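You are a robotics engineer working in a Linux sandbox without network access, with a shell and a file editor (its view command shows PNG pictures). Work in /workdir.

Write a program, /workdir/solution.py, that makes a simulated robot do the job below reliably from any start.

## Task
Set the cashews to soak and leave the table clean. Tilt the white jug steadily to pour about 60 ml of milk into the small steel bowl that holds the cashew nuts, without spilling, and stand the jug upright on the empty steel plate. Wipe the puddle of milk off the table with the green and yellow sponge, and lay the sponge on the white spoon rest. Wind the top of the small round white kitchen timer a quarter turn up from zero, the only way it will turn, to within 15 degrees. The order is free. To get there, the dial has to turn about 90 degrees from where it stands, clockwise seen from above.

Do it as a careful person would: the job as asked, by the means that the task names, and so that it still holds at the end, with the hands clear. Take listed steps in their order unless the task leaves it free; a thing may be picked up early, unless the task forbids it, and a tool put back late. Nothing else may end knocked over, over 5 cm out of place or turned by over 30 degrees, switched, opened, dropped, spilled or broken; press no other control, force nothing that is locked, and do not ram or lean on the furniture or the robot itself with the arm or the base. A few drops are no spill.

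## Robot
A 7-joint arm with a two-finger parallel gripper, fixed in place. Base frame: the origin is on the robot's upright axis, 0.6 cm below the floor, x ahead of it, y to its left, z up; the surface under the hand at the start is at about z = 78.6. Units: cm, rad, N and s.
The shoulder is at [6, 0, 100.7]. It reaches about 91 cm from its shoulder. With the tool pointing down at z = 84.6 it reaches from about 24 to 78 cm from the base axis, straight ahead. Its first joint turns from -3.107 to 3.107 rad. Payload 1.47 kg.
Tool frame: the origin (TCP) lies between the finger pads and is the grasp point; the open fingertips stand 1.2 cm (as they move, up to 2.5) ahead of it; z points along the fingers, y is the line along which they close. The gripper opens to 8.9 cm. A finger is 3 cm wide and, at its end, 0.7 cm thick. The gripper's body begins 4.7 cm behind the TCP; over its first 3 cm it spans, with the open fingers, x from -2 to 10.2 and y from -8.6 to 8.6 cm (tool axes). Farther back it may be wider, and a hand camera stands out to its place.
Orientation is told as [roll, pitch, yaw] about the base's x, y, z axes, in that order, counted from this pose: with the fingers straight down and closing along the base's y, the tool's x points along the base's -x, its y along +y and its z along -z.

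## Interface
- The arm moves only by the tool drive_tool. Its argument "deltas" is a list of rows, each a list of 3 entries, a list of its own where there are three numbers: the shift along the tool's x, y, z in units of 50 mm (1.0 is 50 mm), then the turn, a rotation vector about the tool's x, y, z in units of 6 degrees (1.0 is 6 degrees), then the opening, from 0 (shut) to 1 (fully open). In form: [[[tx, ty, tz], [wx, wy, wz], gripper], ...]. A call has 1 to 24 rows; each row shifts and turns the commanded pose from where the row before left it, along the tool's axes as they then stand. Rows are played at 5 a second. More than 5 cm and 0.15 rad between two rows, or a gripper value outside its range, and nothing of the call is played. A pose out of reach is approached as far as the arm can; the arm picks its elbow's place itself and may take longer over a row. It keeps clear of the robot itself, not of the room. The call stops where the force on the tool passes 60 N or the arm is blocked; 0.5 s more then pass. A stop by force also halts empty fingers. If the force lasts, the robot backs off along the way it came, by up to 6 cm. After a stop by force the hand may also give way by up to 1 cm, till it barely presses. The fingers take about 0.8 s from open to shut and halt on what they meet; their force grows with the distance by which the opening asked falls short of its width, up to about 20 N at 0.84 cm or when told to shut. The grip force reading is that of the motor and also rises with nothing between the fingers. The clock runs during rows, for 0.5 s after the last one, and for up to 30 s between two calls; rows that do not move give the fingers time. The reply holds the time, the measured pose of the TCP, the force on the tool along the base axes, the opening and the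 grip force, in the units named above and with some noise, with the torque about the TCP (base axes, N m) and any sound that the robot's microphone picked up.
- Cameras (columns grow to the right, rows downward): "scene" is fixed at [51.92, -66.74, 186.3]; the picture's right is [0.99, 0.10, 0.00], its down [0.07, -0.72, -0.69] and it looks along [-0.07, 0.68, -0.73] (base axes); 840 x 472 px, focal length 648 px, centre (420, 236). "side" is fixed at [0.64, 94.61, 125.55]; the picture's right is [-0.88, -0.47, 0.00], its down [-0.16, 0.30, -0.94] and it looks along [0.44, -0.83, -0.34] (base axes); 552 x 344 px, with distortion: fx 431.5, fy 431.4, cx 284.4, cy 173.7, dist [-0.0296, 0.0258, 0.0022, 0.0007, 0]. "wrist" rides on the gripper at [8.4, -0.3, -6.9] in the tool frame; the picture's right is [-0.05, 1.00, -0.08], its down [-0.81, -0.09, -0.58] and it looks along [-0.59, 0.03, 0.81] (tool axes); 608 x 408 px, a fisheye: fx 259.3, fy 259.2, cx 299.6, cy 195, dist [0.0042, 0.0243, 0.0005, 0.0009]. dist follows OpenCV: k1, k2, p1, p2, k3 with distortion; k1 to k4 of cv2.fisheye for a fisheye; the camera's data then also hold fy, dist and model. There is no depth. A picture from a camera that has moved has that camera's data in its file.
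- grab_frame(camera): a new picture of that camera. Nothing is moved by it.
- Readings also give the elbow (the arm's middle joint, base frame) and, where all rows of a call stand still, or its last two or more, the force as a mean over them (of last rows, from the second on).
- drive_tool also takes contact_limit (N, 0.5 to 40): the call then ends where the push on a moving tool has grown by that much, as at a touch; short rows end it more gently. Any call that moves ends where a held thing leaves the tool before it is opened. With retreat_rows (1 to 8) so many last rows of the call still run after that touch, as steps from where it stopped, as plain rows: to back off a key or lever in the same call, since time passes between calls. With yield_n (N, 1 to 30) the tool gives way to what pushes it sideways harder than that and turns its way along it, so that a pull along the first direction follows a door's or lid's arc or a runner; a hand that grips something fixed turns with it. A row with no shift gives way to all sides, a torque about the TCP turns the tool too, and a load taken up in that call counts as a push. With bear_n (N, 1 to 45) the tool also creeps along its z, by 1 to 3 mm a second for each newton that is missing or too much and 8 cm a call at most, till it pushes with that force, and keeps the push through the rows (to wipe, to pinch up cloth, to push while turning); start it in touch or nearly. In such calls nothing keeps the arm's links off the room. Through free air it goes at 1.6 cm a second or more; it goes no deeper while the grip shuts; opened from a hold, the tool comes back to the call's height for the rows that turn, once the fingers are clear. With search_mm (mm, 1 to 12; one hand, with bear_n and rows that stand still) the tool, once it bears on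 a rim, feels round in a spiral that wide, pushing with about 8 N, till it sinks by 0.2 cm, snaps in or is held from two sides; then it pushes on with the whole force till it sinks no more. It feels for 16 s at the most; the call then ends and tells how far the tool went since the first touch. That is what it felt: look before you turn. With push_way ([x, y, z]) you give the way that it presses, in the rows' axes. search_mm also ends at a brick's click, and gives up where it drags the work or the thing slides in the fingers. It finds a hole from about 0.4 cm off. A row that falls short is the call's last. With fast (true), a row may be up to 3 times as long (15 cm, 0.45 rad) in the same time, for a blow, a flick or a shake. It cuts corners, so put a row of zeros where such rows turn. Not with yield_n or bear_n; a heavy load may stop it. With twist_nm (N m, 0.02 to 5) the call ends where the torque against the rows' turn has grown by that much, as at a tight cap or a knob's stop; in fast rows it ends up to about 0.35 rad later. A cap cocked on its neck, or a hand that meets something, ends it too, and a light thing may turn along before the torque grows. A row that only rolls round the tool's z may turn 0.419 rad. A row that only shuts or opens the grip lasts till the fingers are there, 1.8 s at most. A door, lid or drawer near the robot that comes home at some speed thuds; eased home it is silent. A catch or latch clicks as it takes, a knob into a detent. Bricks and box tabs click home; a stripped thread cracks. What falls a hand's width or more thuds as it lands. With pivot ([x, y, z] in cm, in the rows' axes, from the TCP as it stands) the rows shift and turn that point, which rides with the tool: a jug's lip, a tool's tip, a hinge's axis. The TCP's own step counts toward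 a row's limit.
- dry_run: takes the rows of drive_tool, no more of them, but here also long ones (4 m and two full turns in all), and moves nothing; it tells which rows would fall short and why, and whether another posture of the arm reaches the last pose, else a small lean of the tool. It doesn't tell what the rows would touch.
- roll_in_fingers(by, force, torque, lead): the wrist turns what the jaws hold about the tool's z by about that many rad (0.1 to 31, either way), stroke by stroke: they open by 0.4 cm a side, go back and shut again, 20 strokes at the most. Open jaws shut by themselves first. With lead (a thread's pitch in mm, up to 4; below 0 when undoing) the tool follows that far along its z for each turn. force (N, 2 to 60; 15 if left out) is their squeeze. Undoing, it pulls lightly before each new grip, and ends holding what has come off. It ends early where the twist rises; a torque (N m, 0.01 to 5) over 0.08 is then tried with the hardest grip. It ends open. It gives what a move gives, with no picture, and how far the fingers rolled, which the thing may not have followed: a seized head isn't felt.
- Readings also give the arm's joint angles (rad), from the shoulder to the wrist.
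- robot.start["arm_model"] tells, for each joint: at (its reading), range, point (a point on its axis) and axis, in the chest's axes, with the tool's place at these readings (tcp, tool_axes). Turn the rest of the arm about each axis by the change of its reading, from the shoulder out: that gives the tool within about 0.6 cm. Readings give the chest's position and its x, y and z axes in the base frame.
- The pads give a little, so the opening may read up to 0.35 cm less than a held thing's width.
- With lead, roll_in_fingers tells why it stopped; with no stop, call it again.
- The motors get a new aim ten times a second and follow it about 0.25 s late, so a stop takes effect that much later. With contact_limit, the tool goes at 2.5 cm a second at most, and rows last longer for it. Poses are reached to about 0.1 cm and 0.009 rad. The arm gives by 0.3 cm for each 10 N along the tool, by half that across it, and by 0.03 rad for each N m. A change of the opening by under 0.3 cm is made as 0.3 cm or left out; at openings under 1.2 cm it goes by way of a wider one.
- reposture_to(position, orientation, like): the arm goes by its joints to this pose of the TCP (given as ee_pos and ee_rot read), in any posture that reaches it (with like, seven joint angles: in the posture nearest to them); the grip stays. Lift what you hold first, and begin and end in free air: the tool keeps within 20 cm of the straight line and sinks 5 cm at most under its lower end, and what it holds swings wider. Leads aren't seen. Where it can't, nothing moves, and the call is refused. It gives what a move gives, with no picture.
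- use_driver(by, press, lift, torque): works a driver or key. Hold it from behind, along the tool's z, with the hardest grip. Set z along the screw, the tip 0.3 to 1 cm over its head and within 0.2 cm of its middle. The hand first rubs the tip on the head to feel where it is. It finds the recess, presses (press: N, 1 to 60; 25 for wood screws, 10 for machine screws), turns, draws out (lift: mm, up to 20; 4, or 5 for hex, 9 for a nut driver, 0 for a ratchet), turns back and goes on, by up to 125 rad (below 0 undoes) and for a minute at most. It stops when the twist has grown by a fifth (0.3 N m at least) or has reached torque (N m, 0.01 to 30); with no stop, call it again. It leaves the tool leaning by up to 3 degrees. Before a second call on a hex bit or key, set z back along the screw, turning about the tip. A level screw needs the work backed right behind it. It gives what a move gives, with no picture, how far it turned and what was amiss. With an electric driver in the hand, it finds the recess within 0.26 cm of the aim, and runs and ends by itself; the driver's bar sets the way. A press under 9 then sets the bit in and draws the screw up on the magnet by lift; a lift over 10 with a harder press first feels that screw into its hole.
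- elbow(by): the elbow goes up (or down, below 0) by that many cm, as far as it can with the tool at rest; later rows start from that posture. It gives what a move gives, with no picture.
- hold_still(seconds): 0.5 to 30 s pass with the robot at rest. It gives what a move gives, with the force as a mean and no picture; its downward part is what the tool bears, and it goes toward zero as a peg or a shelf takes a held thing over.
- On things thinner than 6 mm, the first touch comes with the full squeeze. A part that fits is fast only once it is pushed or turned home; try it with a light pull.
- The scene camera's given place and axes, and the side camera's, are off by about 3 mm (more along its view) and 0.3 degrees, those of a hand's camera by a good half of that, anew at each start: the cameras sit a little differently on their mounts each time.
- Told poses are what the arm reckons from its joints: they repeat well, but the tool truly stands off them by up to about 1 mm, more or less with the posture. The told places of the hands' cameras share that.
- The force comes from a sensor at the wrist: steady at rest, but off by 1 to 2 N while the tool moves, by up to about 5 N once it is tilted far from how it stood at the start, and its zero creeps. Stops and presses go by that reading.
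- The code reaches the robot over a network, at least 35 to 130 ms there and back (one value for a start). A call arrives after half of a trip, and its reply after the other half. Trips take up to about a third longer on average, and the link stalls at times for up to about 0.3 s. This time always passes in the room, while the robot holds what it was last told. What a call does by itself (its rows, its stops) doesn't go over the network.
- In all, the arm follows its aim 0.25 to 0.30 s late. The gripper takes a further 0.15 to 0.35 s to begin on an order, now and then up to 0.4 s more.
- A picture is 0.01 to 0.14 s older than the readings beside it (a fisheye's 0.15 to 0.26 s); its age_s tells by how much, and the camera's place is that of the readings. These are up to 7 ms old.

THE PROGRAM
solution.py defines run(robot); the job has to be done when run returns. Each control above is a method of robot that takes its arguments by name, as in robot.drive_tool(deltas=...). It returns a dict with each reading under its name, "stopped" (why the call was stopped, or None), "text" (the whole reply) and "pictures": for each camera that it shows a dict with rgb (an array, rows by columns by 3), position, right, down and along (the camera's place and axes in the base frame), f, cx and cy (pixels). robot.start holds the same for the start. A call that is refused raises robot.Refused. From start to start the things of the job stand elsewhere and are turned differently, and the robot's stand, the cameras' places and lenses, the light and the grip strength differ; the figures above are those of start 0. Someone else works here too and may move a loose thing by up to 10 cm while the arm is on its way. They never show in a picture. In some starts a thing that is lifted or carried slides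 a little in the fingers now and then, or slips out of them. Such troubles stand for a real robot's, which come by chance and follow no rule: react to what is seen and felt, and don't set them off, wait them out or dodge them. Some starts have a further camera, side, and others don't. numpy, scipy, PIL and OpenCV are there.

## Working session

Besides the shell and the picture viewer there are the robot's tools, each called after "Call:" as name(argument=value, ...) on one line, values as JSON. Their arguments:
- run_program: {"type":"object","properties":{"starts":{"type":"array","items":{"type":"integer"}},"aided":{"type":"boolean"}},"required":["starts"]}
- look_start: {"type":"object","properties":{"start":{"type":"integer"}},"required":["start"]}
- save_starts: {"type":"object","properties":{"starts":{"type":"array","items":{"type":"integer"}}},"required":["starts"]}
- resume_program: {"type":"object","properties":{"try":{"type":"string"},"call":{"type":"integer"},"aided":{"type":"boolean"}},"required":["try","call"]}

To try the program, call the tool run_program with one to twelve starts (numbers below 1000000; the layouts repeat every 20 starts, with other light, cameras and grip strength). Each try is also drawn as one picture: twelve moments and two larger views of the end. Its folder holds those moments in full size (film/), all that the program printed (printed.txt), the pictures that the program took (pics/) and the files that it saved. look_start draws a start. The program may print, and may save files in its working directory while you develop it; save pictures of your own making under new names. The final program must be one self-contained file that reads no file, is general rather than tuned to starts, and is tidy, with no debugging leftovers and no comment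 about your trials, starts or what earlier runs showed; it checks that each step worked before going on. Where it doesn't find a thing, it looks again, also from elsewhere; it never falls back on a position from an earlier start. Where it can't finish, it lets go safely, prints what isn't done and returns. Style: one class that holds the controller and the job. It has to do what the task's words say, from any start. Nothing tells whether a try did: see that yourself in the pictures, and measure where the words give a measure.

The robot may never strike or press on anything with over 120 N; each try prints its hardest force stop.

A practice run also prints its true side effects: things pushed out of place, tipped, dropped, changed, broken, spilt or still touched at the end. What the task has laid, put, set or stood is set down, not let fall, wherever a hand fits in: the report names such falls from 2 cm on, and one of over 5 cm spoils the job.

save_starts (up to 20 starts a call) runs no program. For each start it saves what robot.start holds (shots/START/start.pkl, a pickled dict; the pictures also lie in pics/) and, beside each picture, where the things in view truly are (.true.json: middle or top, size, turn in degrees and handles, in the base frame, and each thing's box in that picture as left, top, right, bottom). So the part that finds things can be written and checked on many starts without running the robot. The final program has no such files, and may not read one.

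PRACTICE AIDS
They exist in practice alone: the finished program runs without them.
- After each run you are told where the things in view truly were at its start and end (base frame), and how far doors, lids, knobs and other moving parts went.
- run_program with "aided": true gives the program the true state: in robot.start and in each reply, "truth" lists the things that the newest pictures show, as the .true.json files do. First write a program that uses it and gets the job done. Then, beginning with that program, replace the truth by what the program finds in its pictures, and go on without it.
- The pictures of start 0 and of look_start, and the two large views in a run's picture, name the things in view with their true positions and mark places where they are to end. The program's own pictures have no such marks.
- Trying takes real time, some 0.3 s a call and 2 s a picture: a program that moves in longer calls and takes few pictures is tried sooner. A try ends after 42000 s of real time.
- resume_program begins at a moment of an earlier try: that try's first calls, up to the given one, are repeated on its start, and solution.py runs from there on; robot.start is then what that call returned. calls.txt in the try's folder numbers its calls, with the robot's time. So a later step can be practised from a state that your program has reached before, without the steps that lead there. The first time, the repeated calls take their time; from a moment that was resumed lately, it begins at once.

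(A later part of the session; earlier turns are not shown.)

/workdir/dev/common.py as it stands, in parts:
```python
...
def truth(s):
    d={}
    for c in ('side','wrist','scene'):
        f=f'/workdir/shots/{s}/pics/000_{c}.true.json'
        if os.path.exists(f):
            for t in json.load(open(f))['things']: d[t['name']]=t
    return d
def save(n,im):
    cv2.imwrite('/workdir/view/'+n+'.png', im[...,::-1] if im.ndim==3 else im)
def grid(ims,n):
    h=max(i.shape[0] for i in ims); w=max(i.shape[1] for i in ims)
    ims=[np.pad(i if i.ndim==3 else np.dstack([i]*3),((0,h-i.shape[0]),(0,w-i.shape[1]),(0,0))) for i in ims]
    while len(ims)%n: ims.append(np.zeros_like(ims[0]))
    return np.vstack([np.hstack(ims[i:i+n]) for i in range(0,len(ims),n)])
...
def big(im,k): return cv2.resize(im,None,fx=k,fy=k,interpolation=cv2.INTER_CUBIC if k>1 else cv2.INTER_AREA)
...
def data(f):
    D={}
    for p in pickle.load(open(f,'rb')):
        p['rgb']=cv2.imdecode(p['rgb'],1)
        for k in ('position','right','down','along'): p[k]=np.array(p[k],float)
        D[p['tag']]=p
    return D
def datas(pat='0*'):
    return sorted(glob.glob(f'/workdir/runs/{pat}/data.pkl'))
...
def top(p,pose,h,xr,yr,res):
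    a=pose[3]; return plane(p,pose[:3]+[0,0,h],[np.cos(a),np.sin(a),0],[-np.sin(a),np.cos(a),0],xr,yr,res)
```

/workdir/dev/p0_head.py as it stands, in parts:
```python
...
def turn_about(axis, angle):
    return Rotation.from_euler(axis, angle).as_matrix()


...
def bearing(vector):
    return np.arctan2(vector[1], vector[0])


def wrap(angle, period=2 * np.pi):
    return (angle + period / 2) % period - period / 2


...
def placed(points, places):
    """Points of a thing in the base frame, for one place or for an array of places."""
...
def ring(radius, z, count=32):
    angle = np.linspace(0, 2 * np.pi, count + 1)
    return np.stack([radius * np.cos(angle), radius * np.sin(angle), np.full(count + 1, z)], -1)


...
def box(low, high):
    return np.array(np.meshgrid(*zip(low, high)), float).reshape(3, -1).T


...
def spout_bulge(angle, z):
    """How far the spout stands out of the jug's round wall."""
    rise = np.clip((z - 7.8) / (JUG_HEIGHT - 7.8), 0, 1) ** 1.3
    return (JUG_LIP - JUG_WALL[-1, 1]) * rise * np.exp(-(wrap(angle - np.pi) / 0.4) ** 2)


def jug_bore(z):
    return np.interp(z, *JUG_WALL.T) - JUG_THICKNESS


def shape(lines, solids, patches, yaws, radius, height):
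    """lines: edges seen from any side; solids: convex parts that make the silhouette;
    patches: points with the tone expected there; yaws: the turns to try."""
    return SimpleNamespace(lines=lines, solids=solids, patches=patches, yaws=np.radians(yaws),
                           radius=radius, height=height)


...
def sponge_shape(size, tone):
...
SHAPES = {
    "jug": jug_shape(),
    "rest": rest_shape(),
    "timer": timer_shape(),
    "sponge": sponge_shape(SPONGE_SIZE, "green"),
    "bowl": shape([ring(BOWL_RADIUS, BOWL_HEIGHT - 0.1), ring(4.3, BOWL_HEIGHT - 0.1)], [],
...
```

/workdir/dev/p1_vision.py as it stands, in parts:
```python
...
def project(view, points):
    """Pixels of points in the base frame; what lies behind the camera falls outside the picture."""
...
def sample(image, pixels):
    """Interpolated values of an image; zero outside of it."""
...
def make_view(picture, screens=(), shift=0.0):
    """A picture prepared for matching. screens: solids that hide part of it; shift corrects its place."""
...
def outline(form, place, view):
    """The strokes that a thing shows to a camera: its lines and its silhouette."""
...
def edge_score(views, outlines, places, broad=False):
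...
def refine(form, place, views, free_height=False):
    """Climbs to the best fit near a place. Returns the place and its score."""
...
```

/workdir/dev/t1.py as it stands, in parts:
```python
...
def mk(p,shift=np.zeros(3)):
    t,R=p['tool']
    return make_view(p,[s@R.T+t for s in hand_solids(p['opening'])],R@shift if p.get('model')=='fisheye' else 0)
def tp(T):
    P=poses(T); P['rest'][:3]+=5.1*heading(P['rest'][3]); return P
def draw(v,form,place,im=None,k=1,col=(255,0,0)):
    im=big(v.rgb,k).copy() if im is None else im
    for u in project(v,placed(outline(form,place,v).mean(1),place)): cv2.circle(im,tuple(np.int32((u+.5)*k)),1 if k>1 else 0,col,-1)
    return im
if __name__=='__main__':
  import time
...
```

View /workdir/view/a.png

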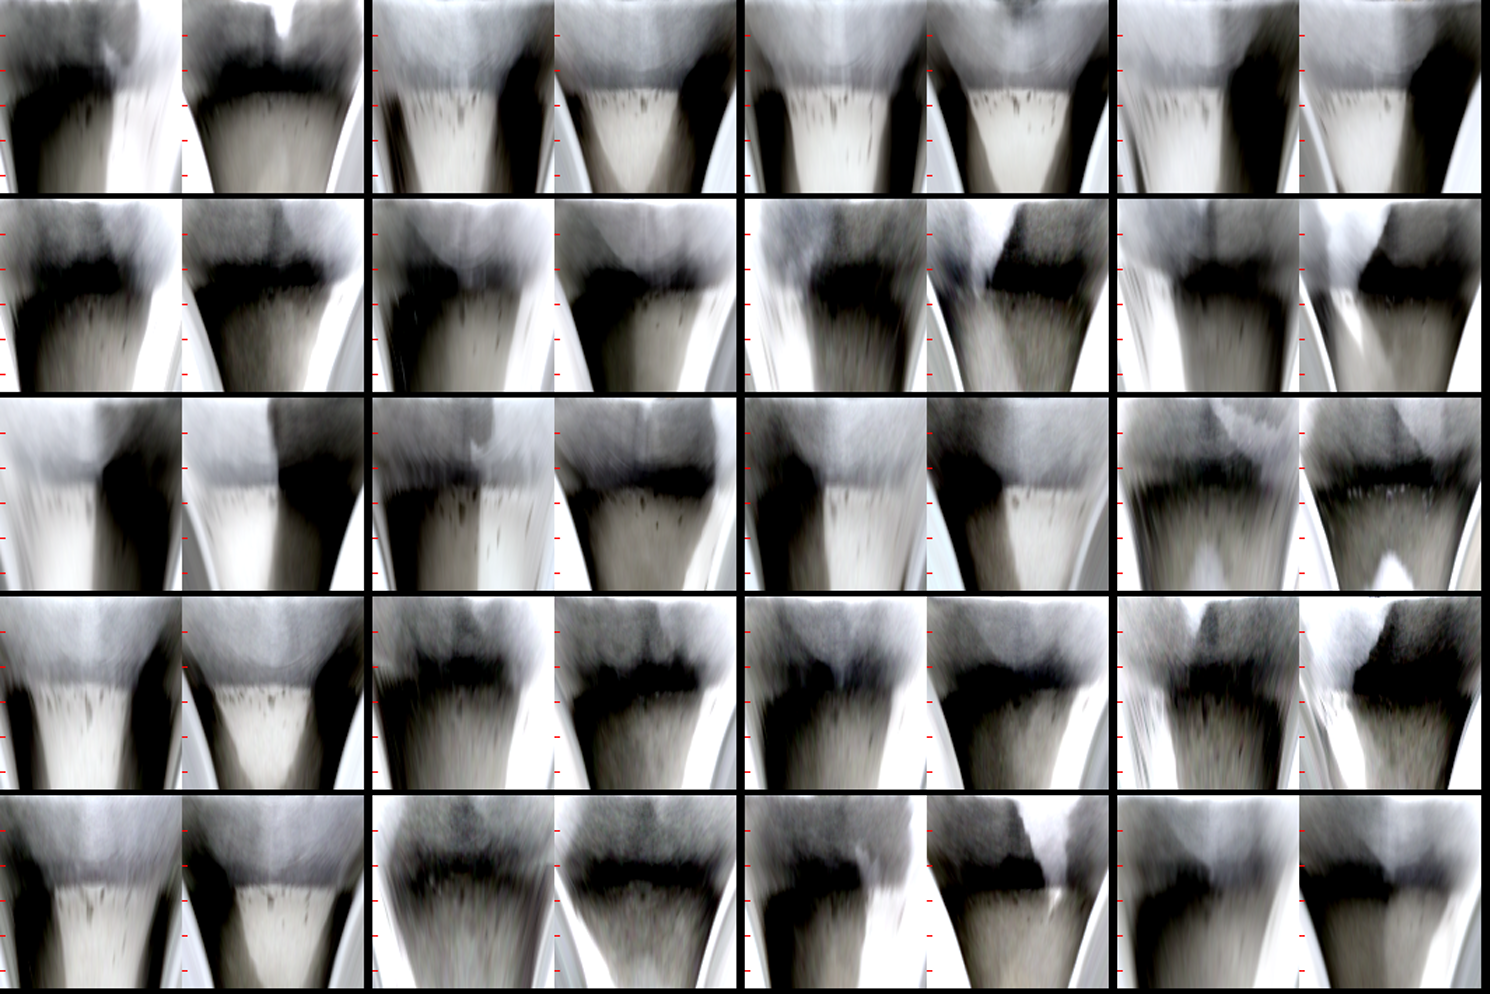

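```bash
cd /workdir/dev; cat > t3.py <<'EOF'
from t1 import *
from scipy.ndimage import gaussian_filter1d as g1
H=np.arange(4.5,9.2,.02); A=np.pi+np.linspace(-1.1,1.1,100)
W=np.stack([(jug_bore(H)[:,None]+spout_bulge(A[None],H[:,None]))*f(A) for f in (np.cos,np.sin)]+[H[:,None]+0*A],-1)
ims=[]
for f in datas():
    D=data(f);P=tp(D['jug4']['truth']); o=''
    for tag in ('jug1','jug2','jug3','jug4'):
        v=mk(D[tag]); p,s=refine(SHAPES['jug'],P['jug'],[v],True)
        u=sample(v.log,project(v,placed(W.reshape(-1,3),p)).reshape(W.shape[:2]+(2,)))
        l=-g1(u.mean((1,2)),4,order=1)/.02; w=-g1((u[...,0]+u[...,1]-2*u[...,2]).mean(1)/2,6,order=1)/.02
        o+=' | %.2f(%.2f) %.2f(%.2f)'%(H[l.argmax()],l.max(),H[w.argmax()],w.max())
        if tag=='jug4' and len(ims)<6:
            u=project(v,p[:3]+[0,0,8]).astype(int)*3; ims.append(draw(v,SHAPES['jug'],p,k=3)[max(0,u[1]-450):u[1]+250,u[0]-260:u[0]+260])
    print(f[-11:-9],o)
save('a',grid(ims,3))
EOF
python t3.py
```

```text
20  | 7.36(0.19) 7.46(0.03) | 6.54(0.22) 7.42(0.04) | 7.38(0.67) 7.52(0.05) | 7.38(0.67) 7.52(0.05)
21  | 7.44(0.17) 7.18(0.04) | 7.44(0.21) 7.28(0.06) | 7.40(0.64) 7.48(0.06) | 7.44(0.63) 7.36(0.07)
22  | 7.50(0.14) 7.48(0.04) | 7.50(0.30) 7.42(0.04) | 7.40(0.60) 7.40(0.05) | 7.44(0.61) 7.42(0.06)
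23  | 7.42(0.12) 7.52(0.03) | 7.46(0.25) 7.60(0.04) | 7.38(0.67) 7.58(0.03) | 7.40(0.52) 7.46(0.05)
24  | 5.84(0.16) 7.42(0.04) | 7.42(0.35) 7.28(0.03) | 7.32(0.79) 7.46(0.05) | 7.10(0.49) 7.58(0.05)
25  | 6.24(0.14) 7.50(0.04) | 6.58(0.23) 7.44(0.06) | 7.34(0.55) 7.52(0.07) | 7.34(0.44) 7.46(0.06)
26  | 7.34(0.23) 7.74(0.04) | 6.56(0.26) 7.54(0.03) | 7.38(0.90) 8.28(0.04) | 7.42(0.70) 7.68(0.05)
27  | 7.32(0.23) 7.64(0.03) | 7.08(0.31) 8.32(0.03) | 7.30(0.73) 7.54(0.04) | 7.38(0.82) 7.68(0.04)
28  | 7.48(0.10) 7.64(0.03) | 7.52(0.19) 7.50(0.04) | 7.44(0.63) 7.64(0.03) | 7.42(0.40) 7.42(0.05)
29  | 7.48(0.12) 7.20(0.05) | 6.58(0.17) 7.34(0.05) | 7.38(0.68) 7.56(0.07) | 7.24(0.47) 7.48(0.08)
30  | 7.40(0.13) 7.62(0.03) | 7.42(0.26) 7.38(0.04) | 7.40(0.73) 7.62(0.06) | 7.38(0.60) 7.54(0.06)
31  | 6.12(0.18) 8.08(0.03) | 7.02(0.27) 7.60(0.04) | 7.56(0.61) 7.82(0.03) | 7.50(0.50) 7.24(0.03)
32  | 7.42(0.15) 7.16(0.03) | 7.50(0.27) 7.30(0.05) | 7.40(0.62) 7.48(0.05) | 7.44(0.58) 7.32(0.06)
33  | 7.26(0.23) 7.58(0.03) | 7.30(0.30) 7.76(0.05) | 7.32(0.86) 7.52(0.05) | 7.34(0.51) 7.44(0.04)
34  | 6.16(0.16) 7.46(0.05) | 6.46(0.24) 7.28(0.06) | 7.30(0.46) 7.38(0.08) | 6.88(0.44) 7.42(0.08)
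35  | 6.16(0.17) 7.40(0.05) | 6.62(0.28) 7.48(0.04) | 7.28(0.64) 7.50(0.04) | 7.28(1.07) 7.90(0.04)
36  | 7.48(0.17) 7.20(0.04) | 7.44(0.40) 7.60(0.04) | 7.38(0.72) 7.50(0.07) | 7.40(0.65) 7.52(0.06)
37  | 5.24(0.19) 8.88(0.02) | 7.08(0.29) 7.86(0.05) | 7.48(0.54) 7.72(0.04) | 7.52(0.50) 7.48(0.04)
38  | 7.38(0.23) 7.14(0.04) | 7.38(0.26) 7.26(0.04) | 7.36(0.89) 7.60(0.07) | 7.38(0.98) 7.58(0.06)
39  | 6.32(0.13) 7.52(0.05) | 6.48(0.24) 7.40(0.06) | 7.24(0.38) 7.40(0.07) | 7.16(0.50) 7.52(0.09)
```

View /workdir/view/a.png

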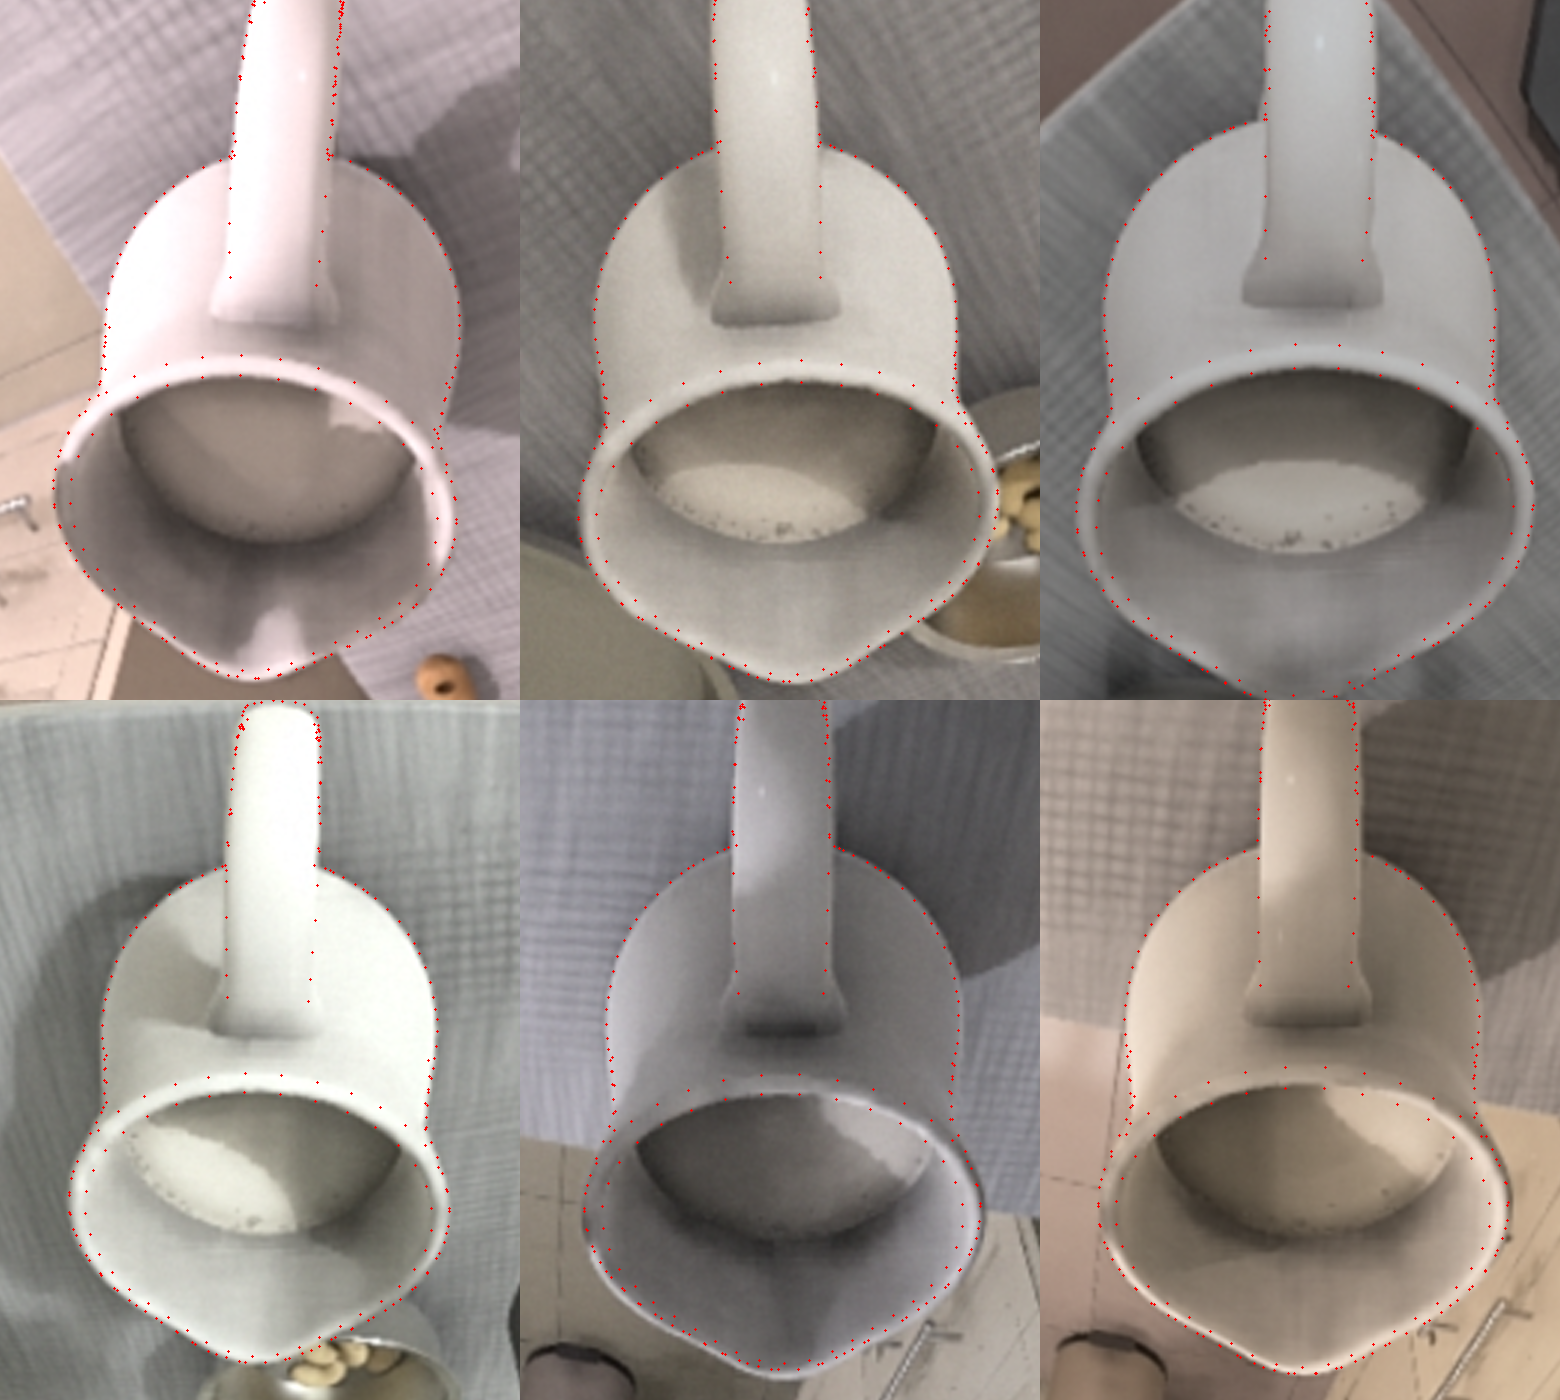

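```bash
cd /workdir/dev
cat > t4.py <<'EOF'
from t1 import *
import collections
S=collections.defaultdict(set)
for s in range(40):
    for k,t in truth(s).items():
        if k in ('milk jug','cashew bowl','steel serving plate','sponge','spoon rest','dial','kitchen timer','yellow bowl'): S[k].add(str(t.get('size')))
for k in S: print(k,list(S[k])[:4],len(S[k]))
print(truth(0)['milk jug'])
ims=[]
for f in datas():
    D=data(f);P=tp(D['timer3']['truth']); p=P['puddle'].copy(); p[3]=np.radians(D['timer3']['truth']['yellow bowl']['yaw'])
    ims.append(top(D['puddle0'],p,0,(-13,13),(-11,11),.1))
save('a',grid(ims,5))
print(D['timer3']['truth'].keys())
EOF
python t4.py
```

```text
milk jug ['[11.5, 7.5, 10.0]'] 1
cashew bowl ['[9.6, 9.4, 4.1]'] 1
steel serving plate ['[21.0, 20.7, 2.4]'] 1
sponge ['None'] 1
spoon rest ['[21.8, 9.5, 2.8]'] 1
dial ['None'] 1
kitchen timer ['[6.2, 6.2, 3.4]'] 1
yellow bowl ['[20.2, 20.2, 5.2]'] 1
{'name': 'milk jug', 'centre': [61.3, 1.1, 83.6], 'size': [11.5, 7.5, 10.0], 'yaw': -166.0, 'tilt': 0, 'foot_top_z': [78.6, 88.6], 'handles': [[56.1, -0.2, 84.9]], 'box': [476, 320, 539, 376]}
dict_keys(['milk jug', 'cashew bowl', 'steel serving plate', 'sponge', 'spoon rest', 'dial', 'plantain slice', 'yellow bowl', 'kitchen timer', 'puddle', 'power key', 'menu key', 'up key', 'cashew', 'wooden spatula'])
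```

View /workdir/view/a.png

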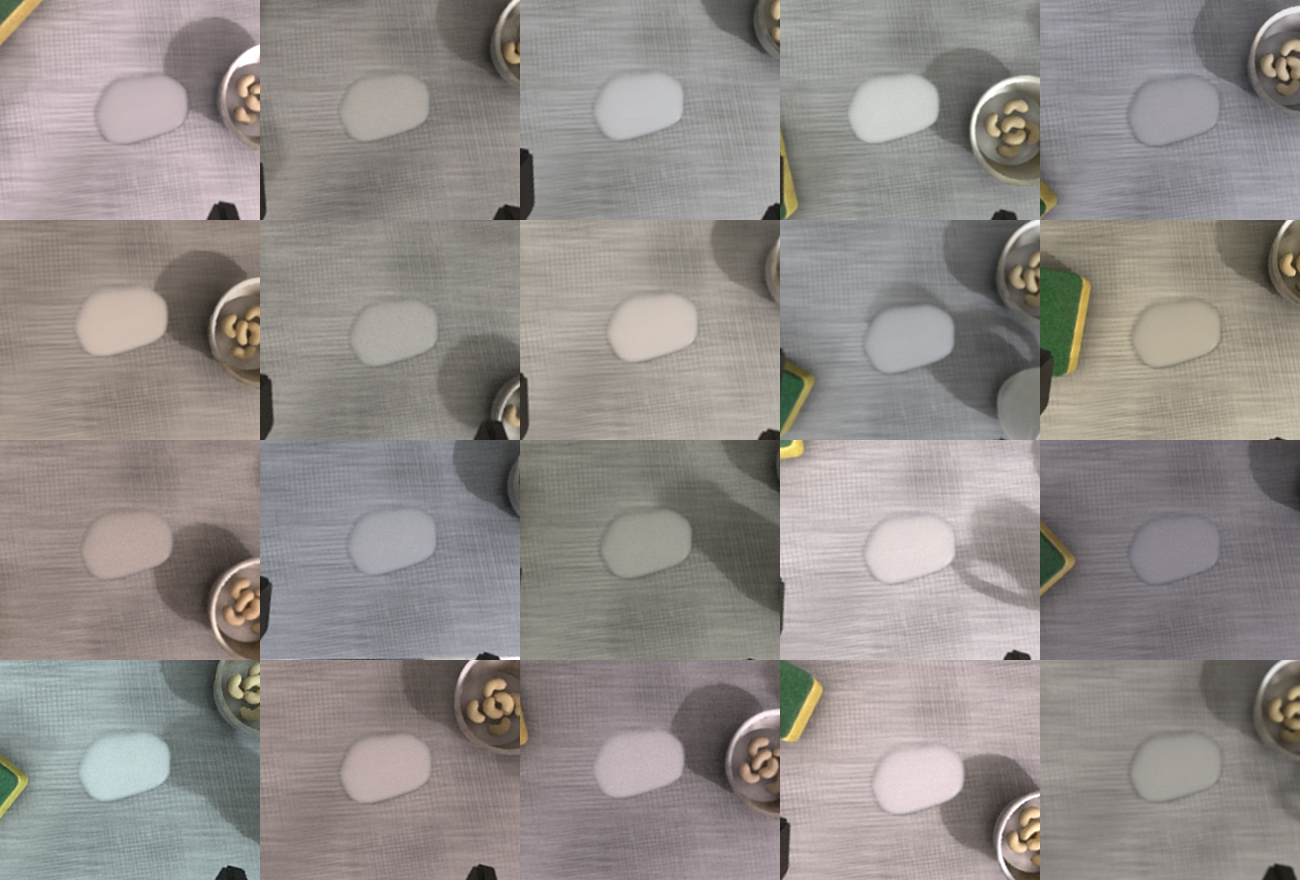

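```bash
cd /workdir/dev; cat > t5.py <<'EOF'
from t1 import *
ims=[]
for f in datas()[2:5]:
    D=data(f); p=D['puddle0']; v=mk(p); t,R=p['tool']
    for side in (-1,1):
        c=project(v,t+R@[0,side*5.3,-1.2]).astype(int); k=6
        im=big(v.rgb,k); im=np.uint8(255*(im/255.)**.55)
        for q in box((-1.5,4.44,-2),(1.5,5.14,1.2))*(1,side,1):
            cv2.circle(im,tuple(np.int32((project(v,t+R@q)+.5)*k)),3,(255,0,0),-1)
        ims.append(im[(c[1]-45)*k:(c[1]+45)*k,(c[0]-60)*k:(c[0]+60)*k])
save('a',grid(ims[:4],2))
EOF
python t5.py
```

```text
(no output)
```

View /workdir/view/a.png

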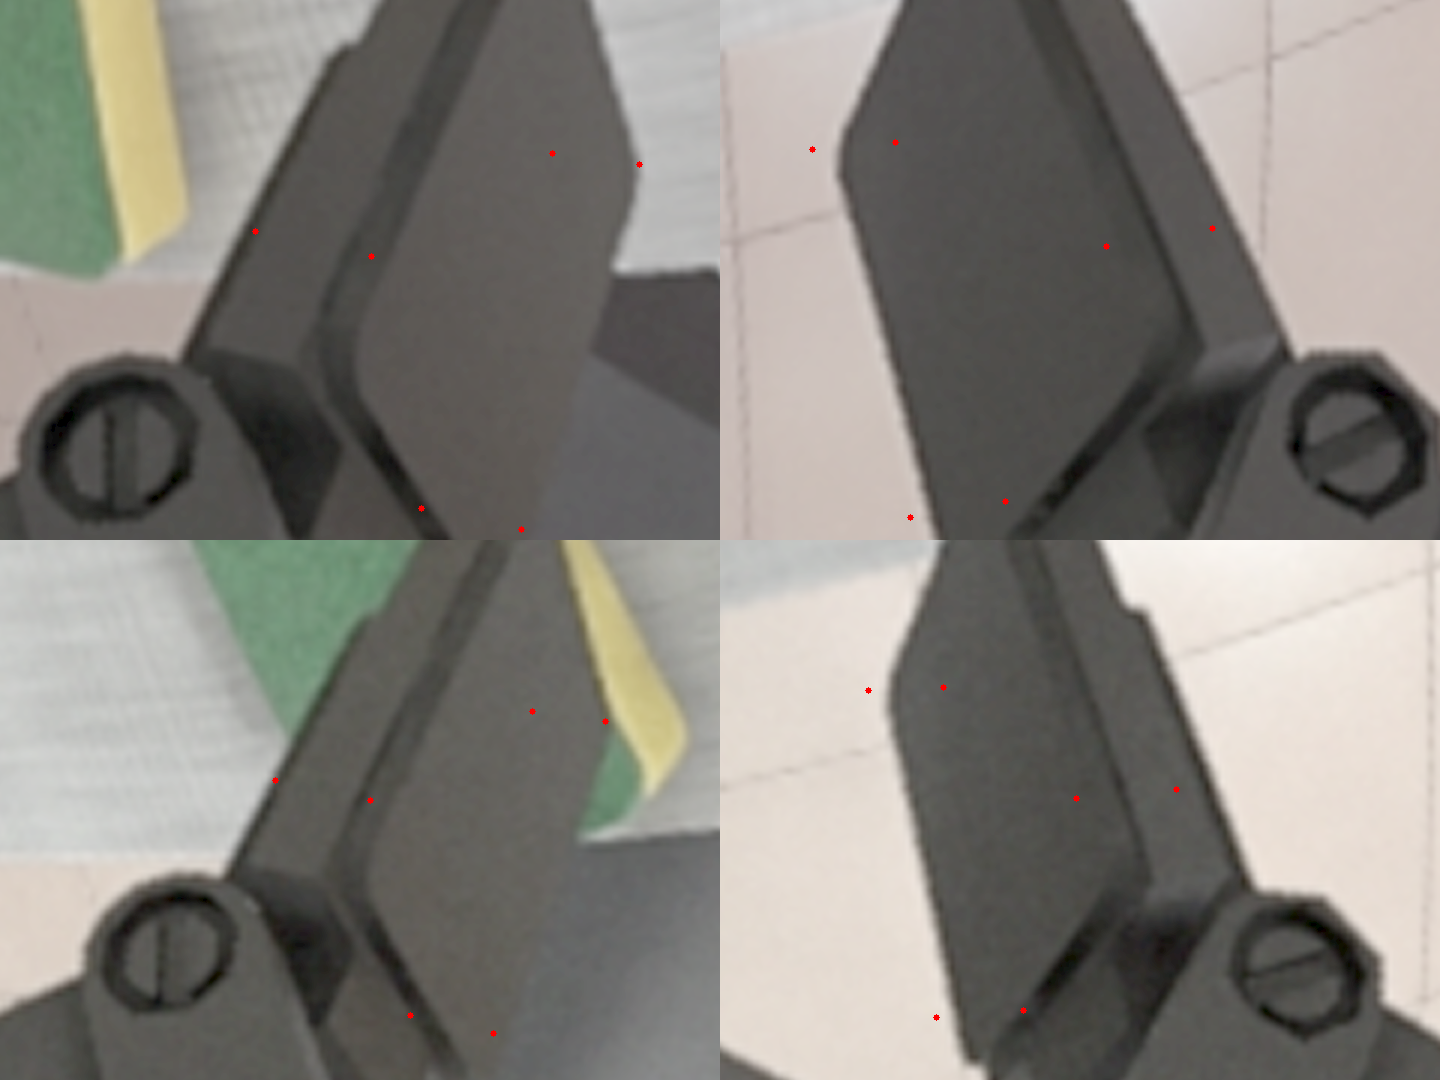

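```bash
cd /workdir/dev; cat > t5.py <<'EOF'
from t1 import *
import sys
def toolview(p):
    t,R=p['tool']; v=make_view(p); v.eye=R.T@(v.eye-t); v.axes=R.T@v.axes; return v
def calib(D,tip=1.2,w=1.5):
    g=D['survey0']['opening']/2; g=4.45
    pad=np.array([(-w,g,-2.4),(-w,g,tip-.25),(-w+.25,g,tip),(w-.3,g,tip)])
    form=shape([pad,pad*(1,-1,1)],[],{'pale':pad},[0],1,1)
    V=[toolview(D[k]) for k in ('survey0','survey1','survey2')]
    p,s=refine(form,np.zeros(4),V,True)
    return -p[:3],float(edge_score(V,[outline(form,p,v) for v in V],p))
if __name__=='__main__':
  E=[]
  for f in datas():
    D=data(f);P=tp(D['timer3']['truth']); sh,s=calib(D); o='%s %.2f'%(sh.round(2),s); ee=[]
    for k,tags in (('jug',['jug1']),('jug',['jug3']),('bowl',['bowl0']),('timer',['timer0','timer1','timer2','timer3']),('sponge',['sponge0','sponge1'])):
        if tags[0] not in D: ee+=[0,0,0]; continue
        V=[mk(D[t],sh) for t in tags]
        p,s=refine(SHAPES[k],P[k],V,True)
        e=p-P[k]; R=D[tags[0]]['tool'][1]; e[:3]=turn_about('z',bearing(R[:,0])).T@e[:3]; ee+=list(e[:3])
        o+=' | %5.2f %5.2f %5.2f s%.2f'%(*e[:3],s)
    print(f[-11:-9],o); E.append(ee)
  print(np.mean(E,0).round(2).reshape(-1,3)); print(np.std(E,0).round(2).reshape(-1,3))
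EOF
python t5.py
```

```text
20 [-0.44  0.04  0.12] 1.10 |  0.12  0.14  0.00 s0.70 |  0.12  0.14  0.04 s0.63 | -0.08  0.40 -1.56 s0.54 | -0.08  0.08  0.16 s0.54 |  0.36 -0.09  0.52 s0.77
21 [-0.    0.04  0.24] 1.01 |  0.01  0.04  0.08 s0.86 | -0.07  0.06  0.12 s0.81 |  0.04  0.45 -1.40 s0.52 |  0.01 -0.04  0.24 s0.68 |  0.26  0.11  0.68 s0.80
22 [-0.04 -0.04  0.16] 1.07 |  0.16 -0.00  0.08 s0.82 |  0.28 -0.00  0.04 s0.80 |  0.05  0.03 -0.24 s0.62 | -0.01 -0.04  0.16 s0.49 |  0.43  0.01  0.60 s0.69
23 [-0.   -0.12  0.08] 1.11 | -0.03  0.03  0.12 s0.84 |  0.05  0.12  0.12 s0.74 | -0.12  0.16 -0.36 s0.68 |  0.06  0.01  0.24 s0.56 |  0.37  0.07  0.72 s0.62
24 [-0.04 -0.12  0.44] 1.14 | -0.02  0.09  0.12 s0.65 |  0.01  0.06 -0.04 s0.61 | -0.08  0.33 -1.48 s0.46 | -0.06  0.06  0.08 s0.47 |  0.69 -0.03  0.60 s0.62
25 [-0.28  0.16  0.48] 1.10 |  0.16  0.04  0.04 s0.70 |  0.09  0.09 -0.08 s0.67 | -0.04  0.01 -0.28 s0.65 |  0.06  0.01  0.20 s0.57 |  0.34 -0.00  0.56 s0.78
26 [-0.   -0.24 -0.16] 1.12 | -0.04  0.04  0.00 s0.76 | -0.04 -0.04 -0.08 s0.67 | -0.02  0.09 -0.40 s0.61 |  0.10  0.18  0.00 s0.50 |  0.29  0.13  0.56 s0.83
27 [-0.16  0.04  0.28] 1.12 | -0.09 -0.02 -0.28 s0.58 |  0.13  0.01  0.12 s0.58 |  0.12  0.17 -0.24 s0.69 | -0.12  0.03  0.20 s0.41 |  0.36  0.13  0.68 s0.75
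28 [-0.12 -0.    0.12] 1.09 |  0.01  0.04  0.12 s0.79 |  0.05  0.03 -0.04 s0.64 |  0.02  0.05 -0.28 s0.62 | -0.06  0.07  0.16 s0.51 |  0.38  0.02  0.60 s0.87
29 [-0.2  -0.04 -0.08] 1.10 |  0.01  0.09  0.04 s0.82 |  0.09  0.11  0.04 s0.73 |  0.10  0.06 -0.24 s0.70 | -0.02  0.08  0.12 s0.48 |  0.36 -0.01  0.68 s0.68
30 [-0.16  0.12  0.2 ] 1.07 |  0.10  0.13  0.16 s0.81 |  0.09  0.02  0.04 s0.72 |  0.09  0.40 -1.32 s0.51 |  0.01  0.04  0.20 s0.54 |  0.44 -0.05  0.64 s0.81
31 [ 0.04  0.04 -0.04] 1.13 |  0.01  0.20 -0.44 s0.61 |  0.13  0.16  0.12 s0.65 |  0.05  0.14 -0.28 s0.67 | -0.11  0.10  0.12 s0.51 |  0.37  0.07  0.64 s0.68
32 [-0.28 -0.    0.24] 1.04 | -0.01  0.13  0.12 s0.85 | -0.04  0.01  0.08 s0.79 |  0.03  0.44 -1.32 s0.46 | -0.01 -0.04  0.16 s0.47 |  0.47 -0.03  0.64 s0.84
33 [-0.16 -0.12  0.4 ] 1.02 | -0.07  0.10  0.04 s0.62 |  0.12  0.03  0.12 s0.60 |  0.01  0.44 -1.36 s0.51 | -0.13 -0.07  0.20 s0.52 |  0.39 -0.04  0.68 s0.71
34 [-0.44 -0.08  0.44] 1.10 |  0.00  0.00  0.16 s0.66 |  0.09  0.02  0.08 s0.64 | -0.09  0.45 -1.40 s0.50 | -0.02  0.05  0.20 s0.58 |  0.29 -0.04  0.60 s0.72
35 [-0.24  0.12  0.28] 1.03 |  0.13  0.01 -0.04 s0.71 |  0.16 -0.04  0.04 s0.67 |  0.19 -0.08 -0.20 s0.71 |  0.04 -0.01  0.08 s0.50 |  0.56  0.07  0.36 s0.66
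36 [-0.4  -0.12  0.08] 1.11 |  0.21 -0.10  0.00 s0.81 |  0.21 -0.11  0.00 s0.82 |  0.05  0.02 -0.40 s0.68 |  0.03  0.12  0.08 s0.54 |  0.23  0.12  0.52 s0.82
37 [-0.12  0.2   0.08] 1.11 | -0.09 -0.01 -0.12 s0.60 | -0.09 -0.01 -0.24 s0.61 | -0.04  0.36 -1.48 s0.51 | -0.01 -0.04  0.12 s0.62 |  0.25  0.14  0.40 s0.68
38 [-0.16 -0.    0.32] 0.99 |  0.01  0.11  0.12 s0.73 |  0.01  0.11  0.12 s0.69 | -0.04  0.12 -0.28 s0.56 |  0.02  0.09  0.24 s0.52 |  0.33  0.14  0.56 s0.81
39 [-0.28 -0.08  0.4 ] 1.10 | -0.02  0.14 -0.24 s0.58 |  0.15  0.19  0.00 s0.59 | -0.16  0.14 -0.44 s0.64 |  0.12  0.08  0.16 s0.51 |  0.22  0.08  0.40 s0.82
[[ 0.03  0.06  0.  ]
 [ 0.08  0.05  0.03]
 [ 0.    0.21 -0.75]
 [-0.01  0.04  0.16]
 [ 0.37  0.04  0.58]]
[[0.08 0.07 0.16]
 [0.09 0.07 0.09]
 [0.08 0.17 0.55]
 [0.07 0.06 0.06]
 [0.11 0.07 0.1 ]]
```

```bash
cd /workdir/dev; cat > t6.py <<'EOF'
from t5 import *
DS=[]
for f in datas():
    D=data(f);P=tp(D['timer3']['truth']); sh,s=calib(D); T=D['timer3']['truth']
    P['dish']=np.array([*T['yellow bowl']['centre'][:2],P['jug'][2],0])
    V={k:mk(D[k],sh) for k in ('bowl0','rest0','sponge0','sponge1','puddle0') if k in D}
    for v in V.values(): v.tones=None; v.log=None; v.broad=None
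    DS.append((V,P))
k=np.array(T['sponge']['corners']); print(T['sponge'],np.linalg.norm(np.diff(k,axis=0),axis=1))
def sc(name,form,tags): 
    return np.mean([edge_score([V[t]],[outline(form,P[name],V[t])],P[name]) for V,P in DS for t in tags if t in V])
for name,tags,rs,zs in (('bowl',['bowl0','puddle0'],np.arange(4.1,4.9,.05),(3.9,4.0,4.1)),('plate',['bowl0','rest0'],np.arange(9.2,10.7,.1),(2.1,2.25,2.4)),('plate',['bowl0','rest0'],np.arange(8.2,9.7,.1),(.2,.4)),('dish',['rest0'],np.arange(9.2,10.4,.1),(5,5.2))):
    print(name,rs.round(2))
    for z in zs: print(z,np.round([sc(name,shape([ring(r,z)],[],{},[0],1,1),tags) for r in rs],2))
for z in (3.0,3.15,3.3):
  for L in (9,9.2,9.4): print(z,L,np.round([sc('sponge',sponge_shape(np.array([L,w,z]),'green'),['sponge0','sponge1']) for w in (6,6.1,6.2,6.3,6.4)],2))
ims=[]
for V,P in DS[:4]:
    v=V['sponge1']; ims.append(draw(v,SHAPES['sponge'],P['sponge'],k=2)[150:650,300:900])
save('a',grid(ims,2))
EOF
python t6.py
```

```text
{'name': 'sponge', 'centre': [26.3, 42.5, 80.5], 'corners': [[28.4, 47.5, 79.2], [22.5, 46.3, 79.2], [24.2, 37.6, 80.5], [30.1, 38.7, 79.2]], 'top_z': 82.0} [6.02079729 8.95935266 6.14084685]
bowl [4.1  4.15 4.2  4.25 4.3  4.35 4.4  4.45 4.5  4.55 4.6  4.65 4.7  4.75
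 4.8  4.85 4.9 ]
3.9 [0.54 0.6  0.62 0.6  0.55 0.48 0.42 0.38 0.36 0.36 0.39 0.45 0.5  0.53
 0.53 0.48 0.4 ]
4.0 [0.54 0.59 0.6  0.57 0.51 0.45 0.4  0.38 0.37 0.38 0.41 0.46 0.49 0.5
 0.48 0.43 0.36]
4.1 [0.54 0.58 0.58 0.54 0.48 0.42 0.39 0.37 0.38 0.39 0.42 0.46 0.48 0.47
 0.44 0.38 0.32]
plate [ 9.2  9.3  9.4  9.5  9.6  9.7  9.8  9.9 10.  10.1 10.2 10.3 10.4 10.5
 10.6]
2.1 [0.29 0.33 0.36 0.41 0.45 0.5  0.52 0.49 0.41 0.33 0.29 0.36 0.49 0.61
 0.62]
2.25 [0.33 0.37 0.4  0.42 0.44 0.45 0.45 0.45 0.42 0.38 0.35 0.38 0.46 0.53
 0.54]
2.4 [0.37 0.39 0.4  0.41 0.41 0.4  0.41 0.43 0.45 0.42 0.39 0.39 0.41 0.44
 0.47]
plate [8.2 8.3 8.4 8.5 8.6 8.7 8.8 8.9 9.  9.1 9.2 9.3 9.4 9.5 9.6]
0.2 [0.38 0.41 0.41 0.4  0.39 0.39 0.43 0.49 0.53 0.52 0.46 0.41 0.39 0.39
 0.38]
0.4 [0.38 0.4  0.41 0.41 0.41 0.41 0.44 0.49 0.52 0.48 0.4  0.35 0.35 0.38
 0.39]
dish [ 9.2  9.3  9.4  9.5  9.6  9.7  9.8  9.9 10.  10.1 10.2 10.3 10.4]
5 [0.61 0.68 0.7  0.66 0.62 0.63 0.7  0.81 0.87 0.86 0.77 0.62 0.45]
5.2 [0.62 0.69 0.75 0.74 0.69 0.66 0.67 0.73 0.78 0.75 0.65 0.52 0.37]
3.0 9 [0.32 0.41 0.5  0.57 0.62]
3.0 9.2 [0.4  0.49 0.58 0.66 0.7 ]
3.0 9.4 [0.48 0.57 0.66 0.74 0.78]
3.15 9 [0.41 0.5  0.59 0.65 0.67]
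3.15 9.2 [0.5  0.59 0.68 0.75 0.77]
3.15 9.4 [0.56 0.66 0.74 0.8  0.81]
3.3 9 [0.51 0.6  0.68 0.72 0.71]
3.3 9.2 [0.57 0.67 0.74 0.78 0.77]
3.3 9.4 [0.58 0.67 0.74 0.77 0.74]
```

View /workdir/view/a.png

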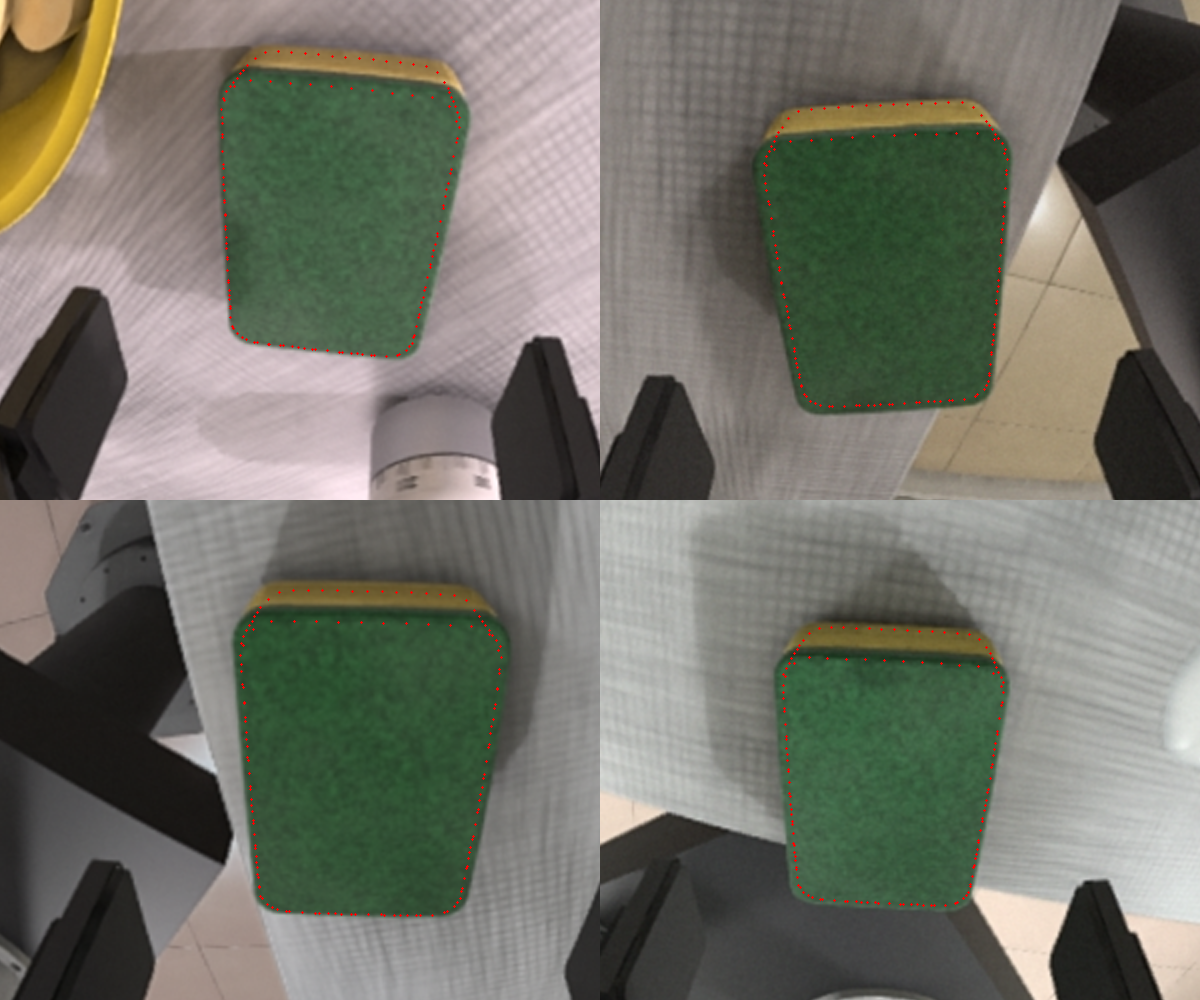

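```bash
cd /workdir/dev
cat > t7.py <<'EOF'
from t5 import *
ims=[];raw=[]
A=np.radians(np.arange(0,360,.75)); H=np.arange(6.0,1.5,-.05); r=np.interp(H,[0,.5,4.9,5.6,6.1],[2.9,3.1,3.1,2.8,2.2])
W=np.stack([r[:,None]*np.cos(A),r[:,None]*np.sin(A),H[:,None]+0*A],-1)
for f in datas()[5:11]:
    D=data(f);P=tp(D['timer3']['truth']); sh,s=calib(D); p=P['timer']
    for t in ('timer1','timer2','timer3'):
        v=mk(D[t],sh); X=placed(W.reshape(-1,3),p).reshape(W.shape)
        u=sample(v.rgb,project(v,X)); u[:,np.abs(wrap(A+p[3]-bearing(v.eye-p[:3])))>1.15]=0
        ims.append(u)
    c=project(v,p[:3]+[0,0,4]).astype(int); raw.append(big(v.rgb[c[1]-80:c[1]+80,c[0]-80:c[0]+80],1.5))
save('a',np.vstack([grid(ims,3),grid(raw,6)]))
EOF
python t7.py
```

```text
(no output)
```

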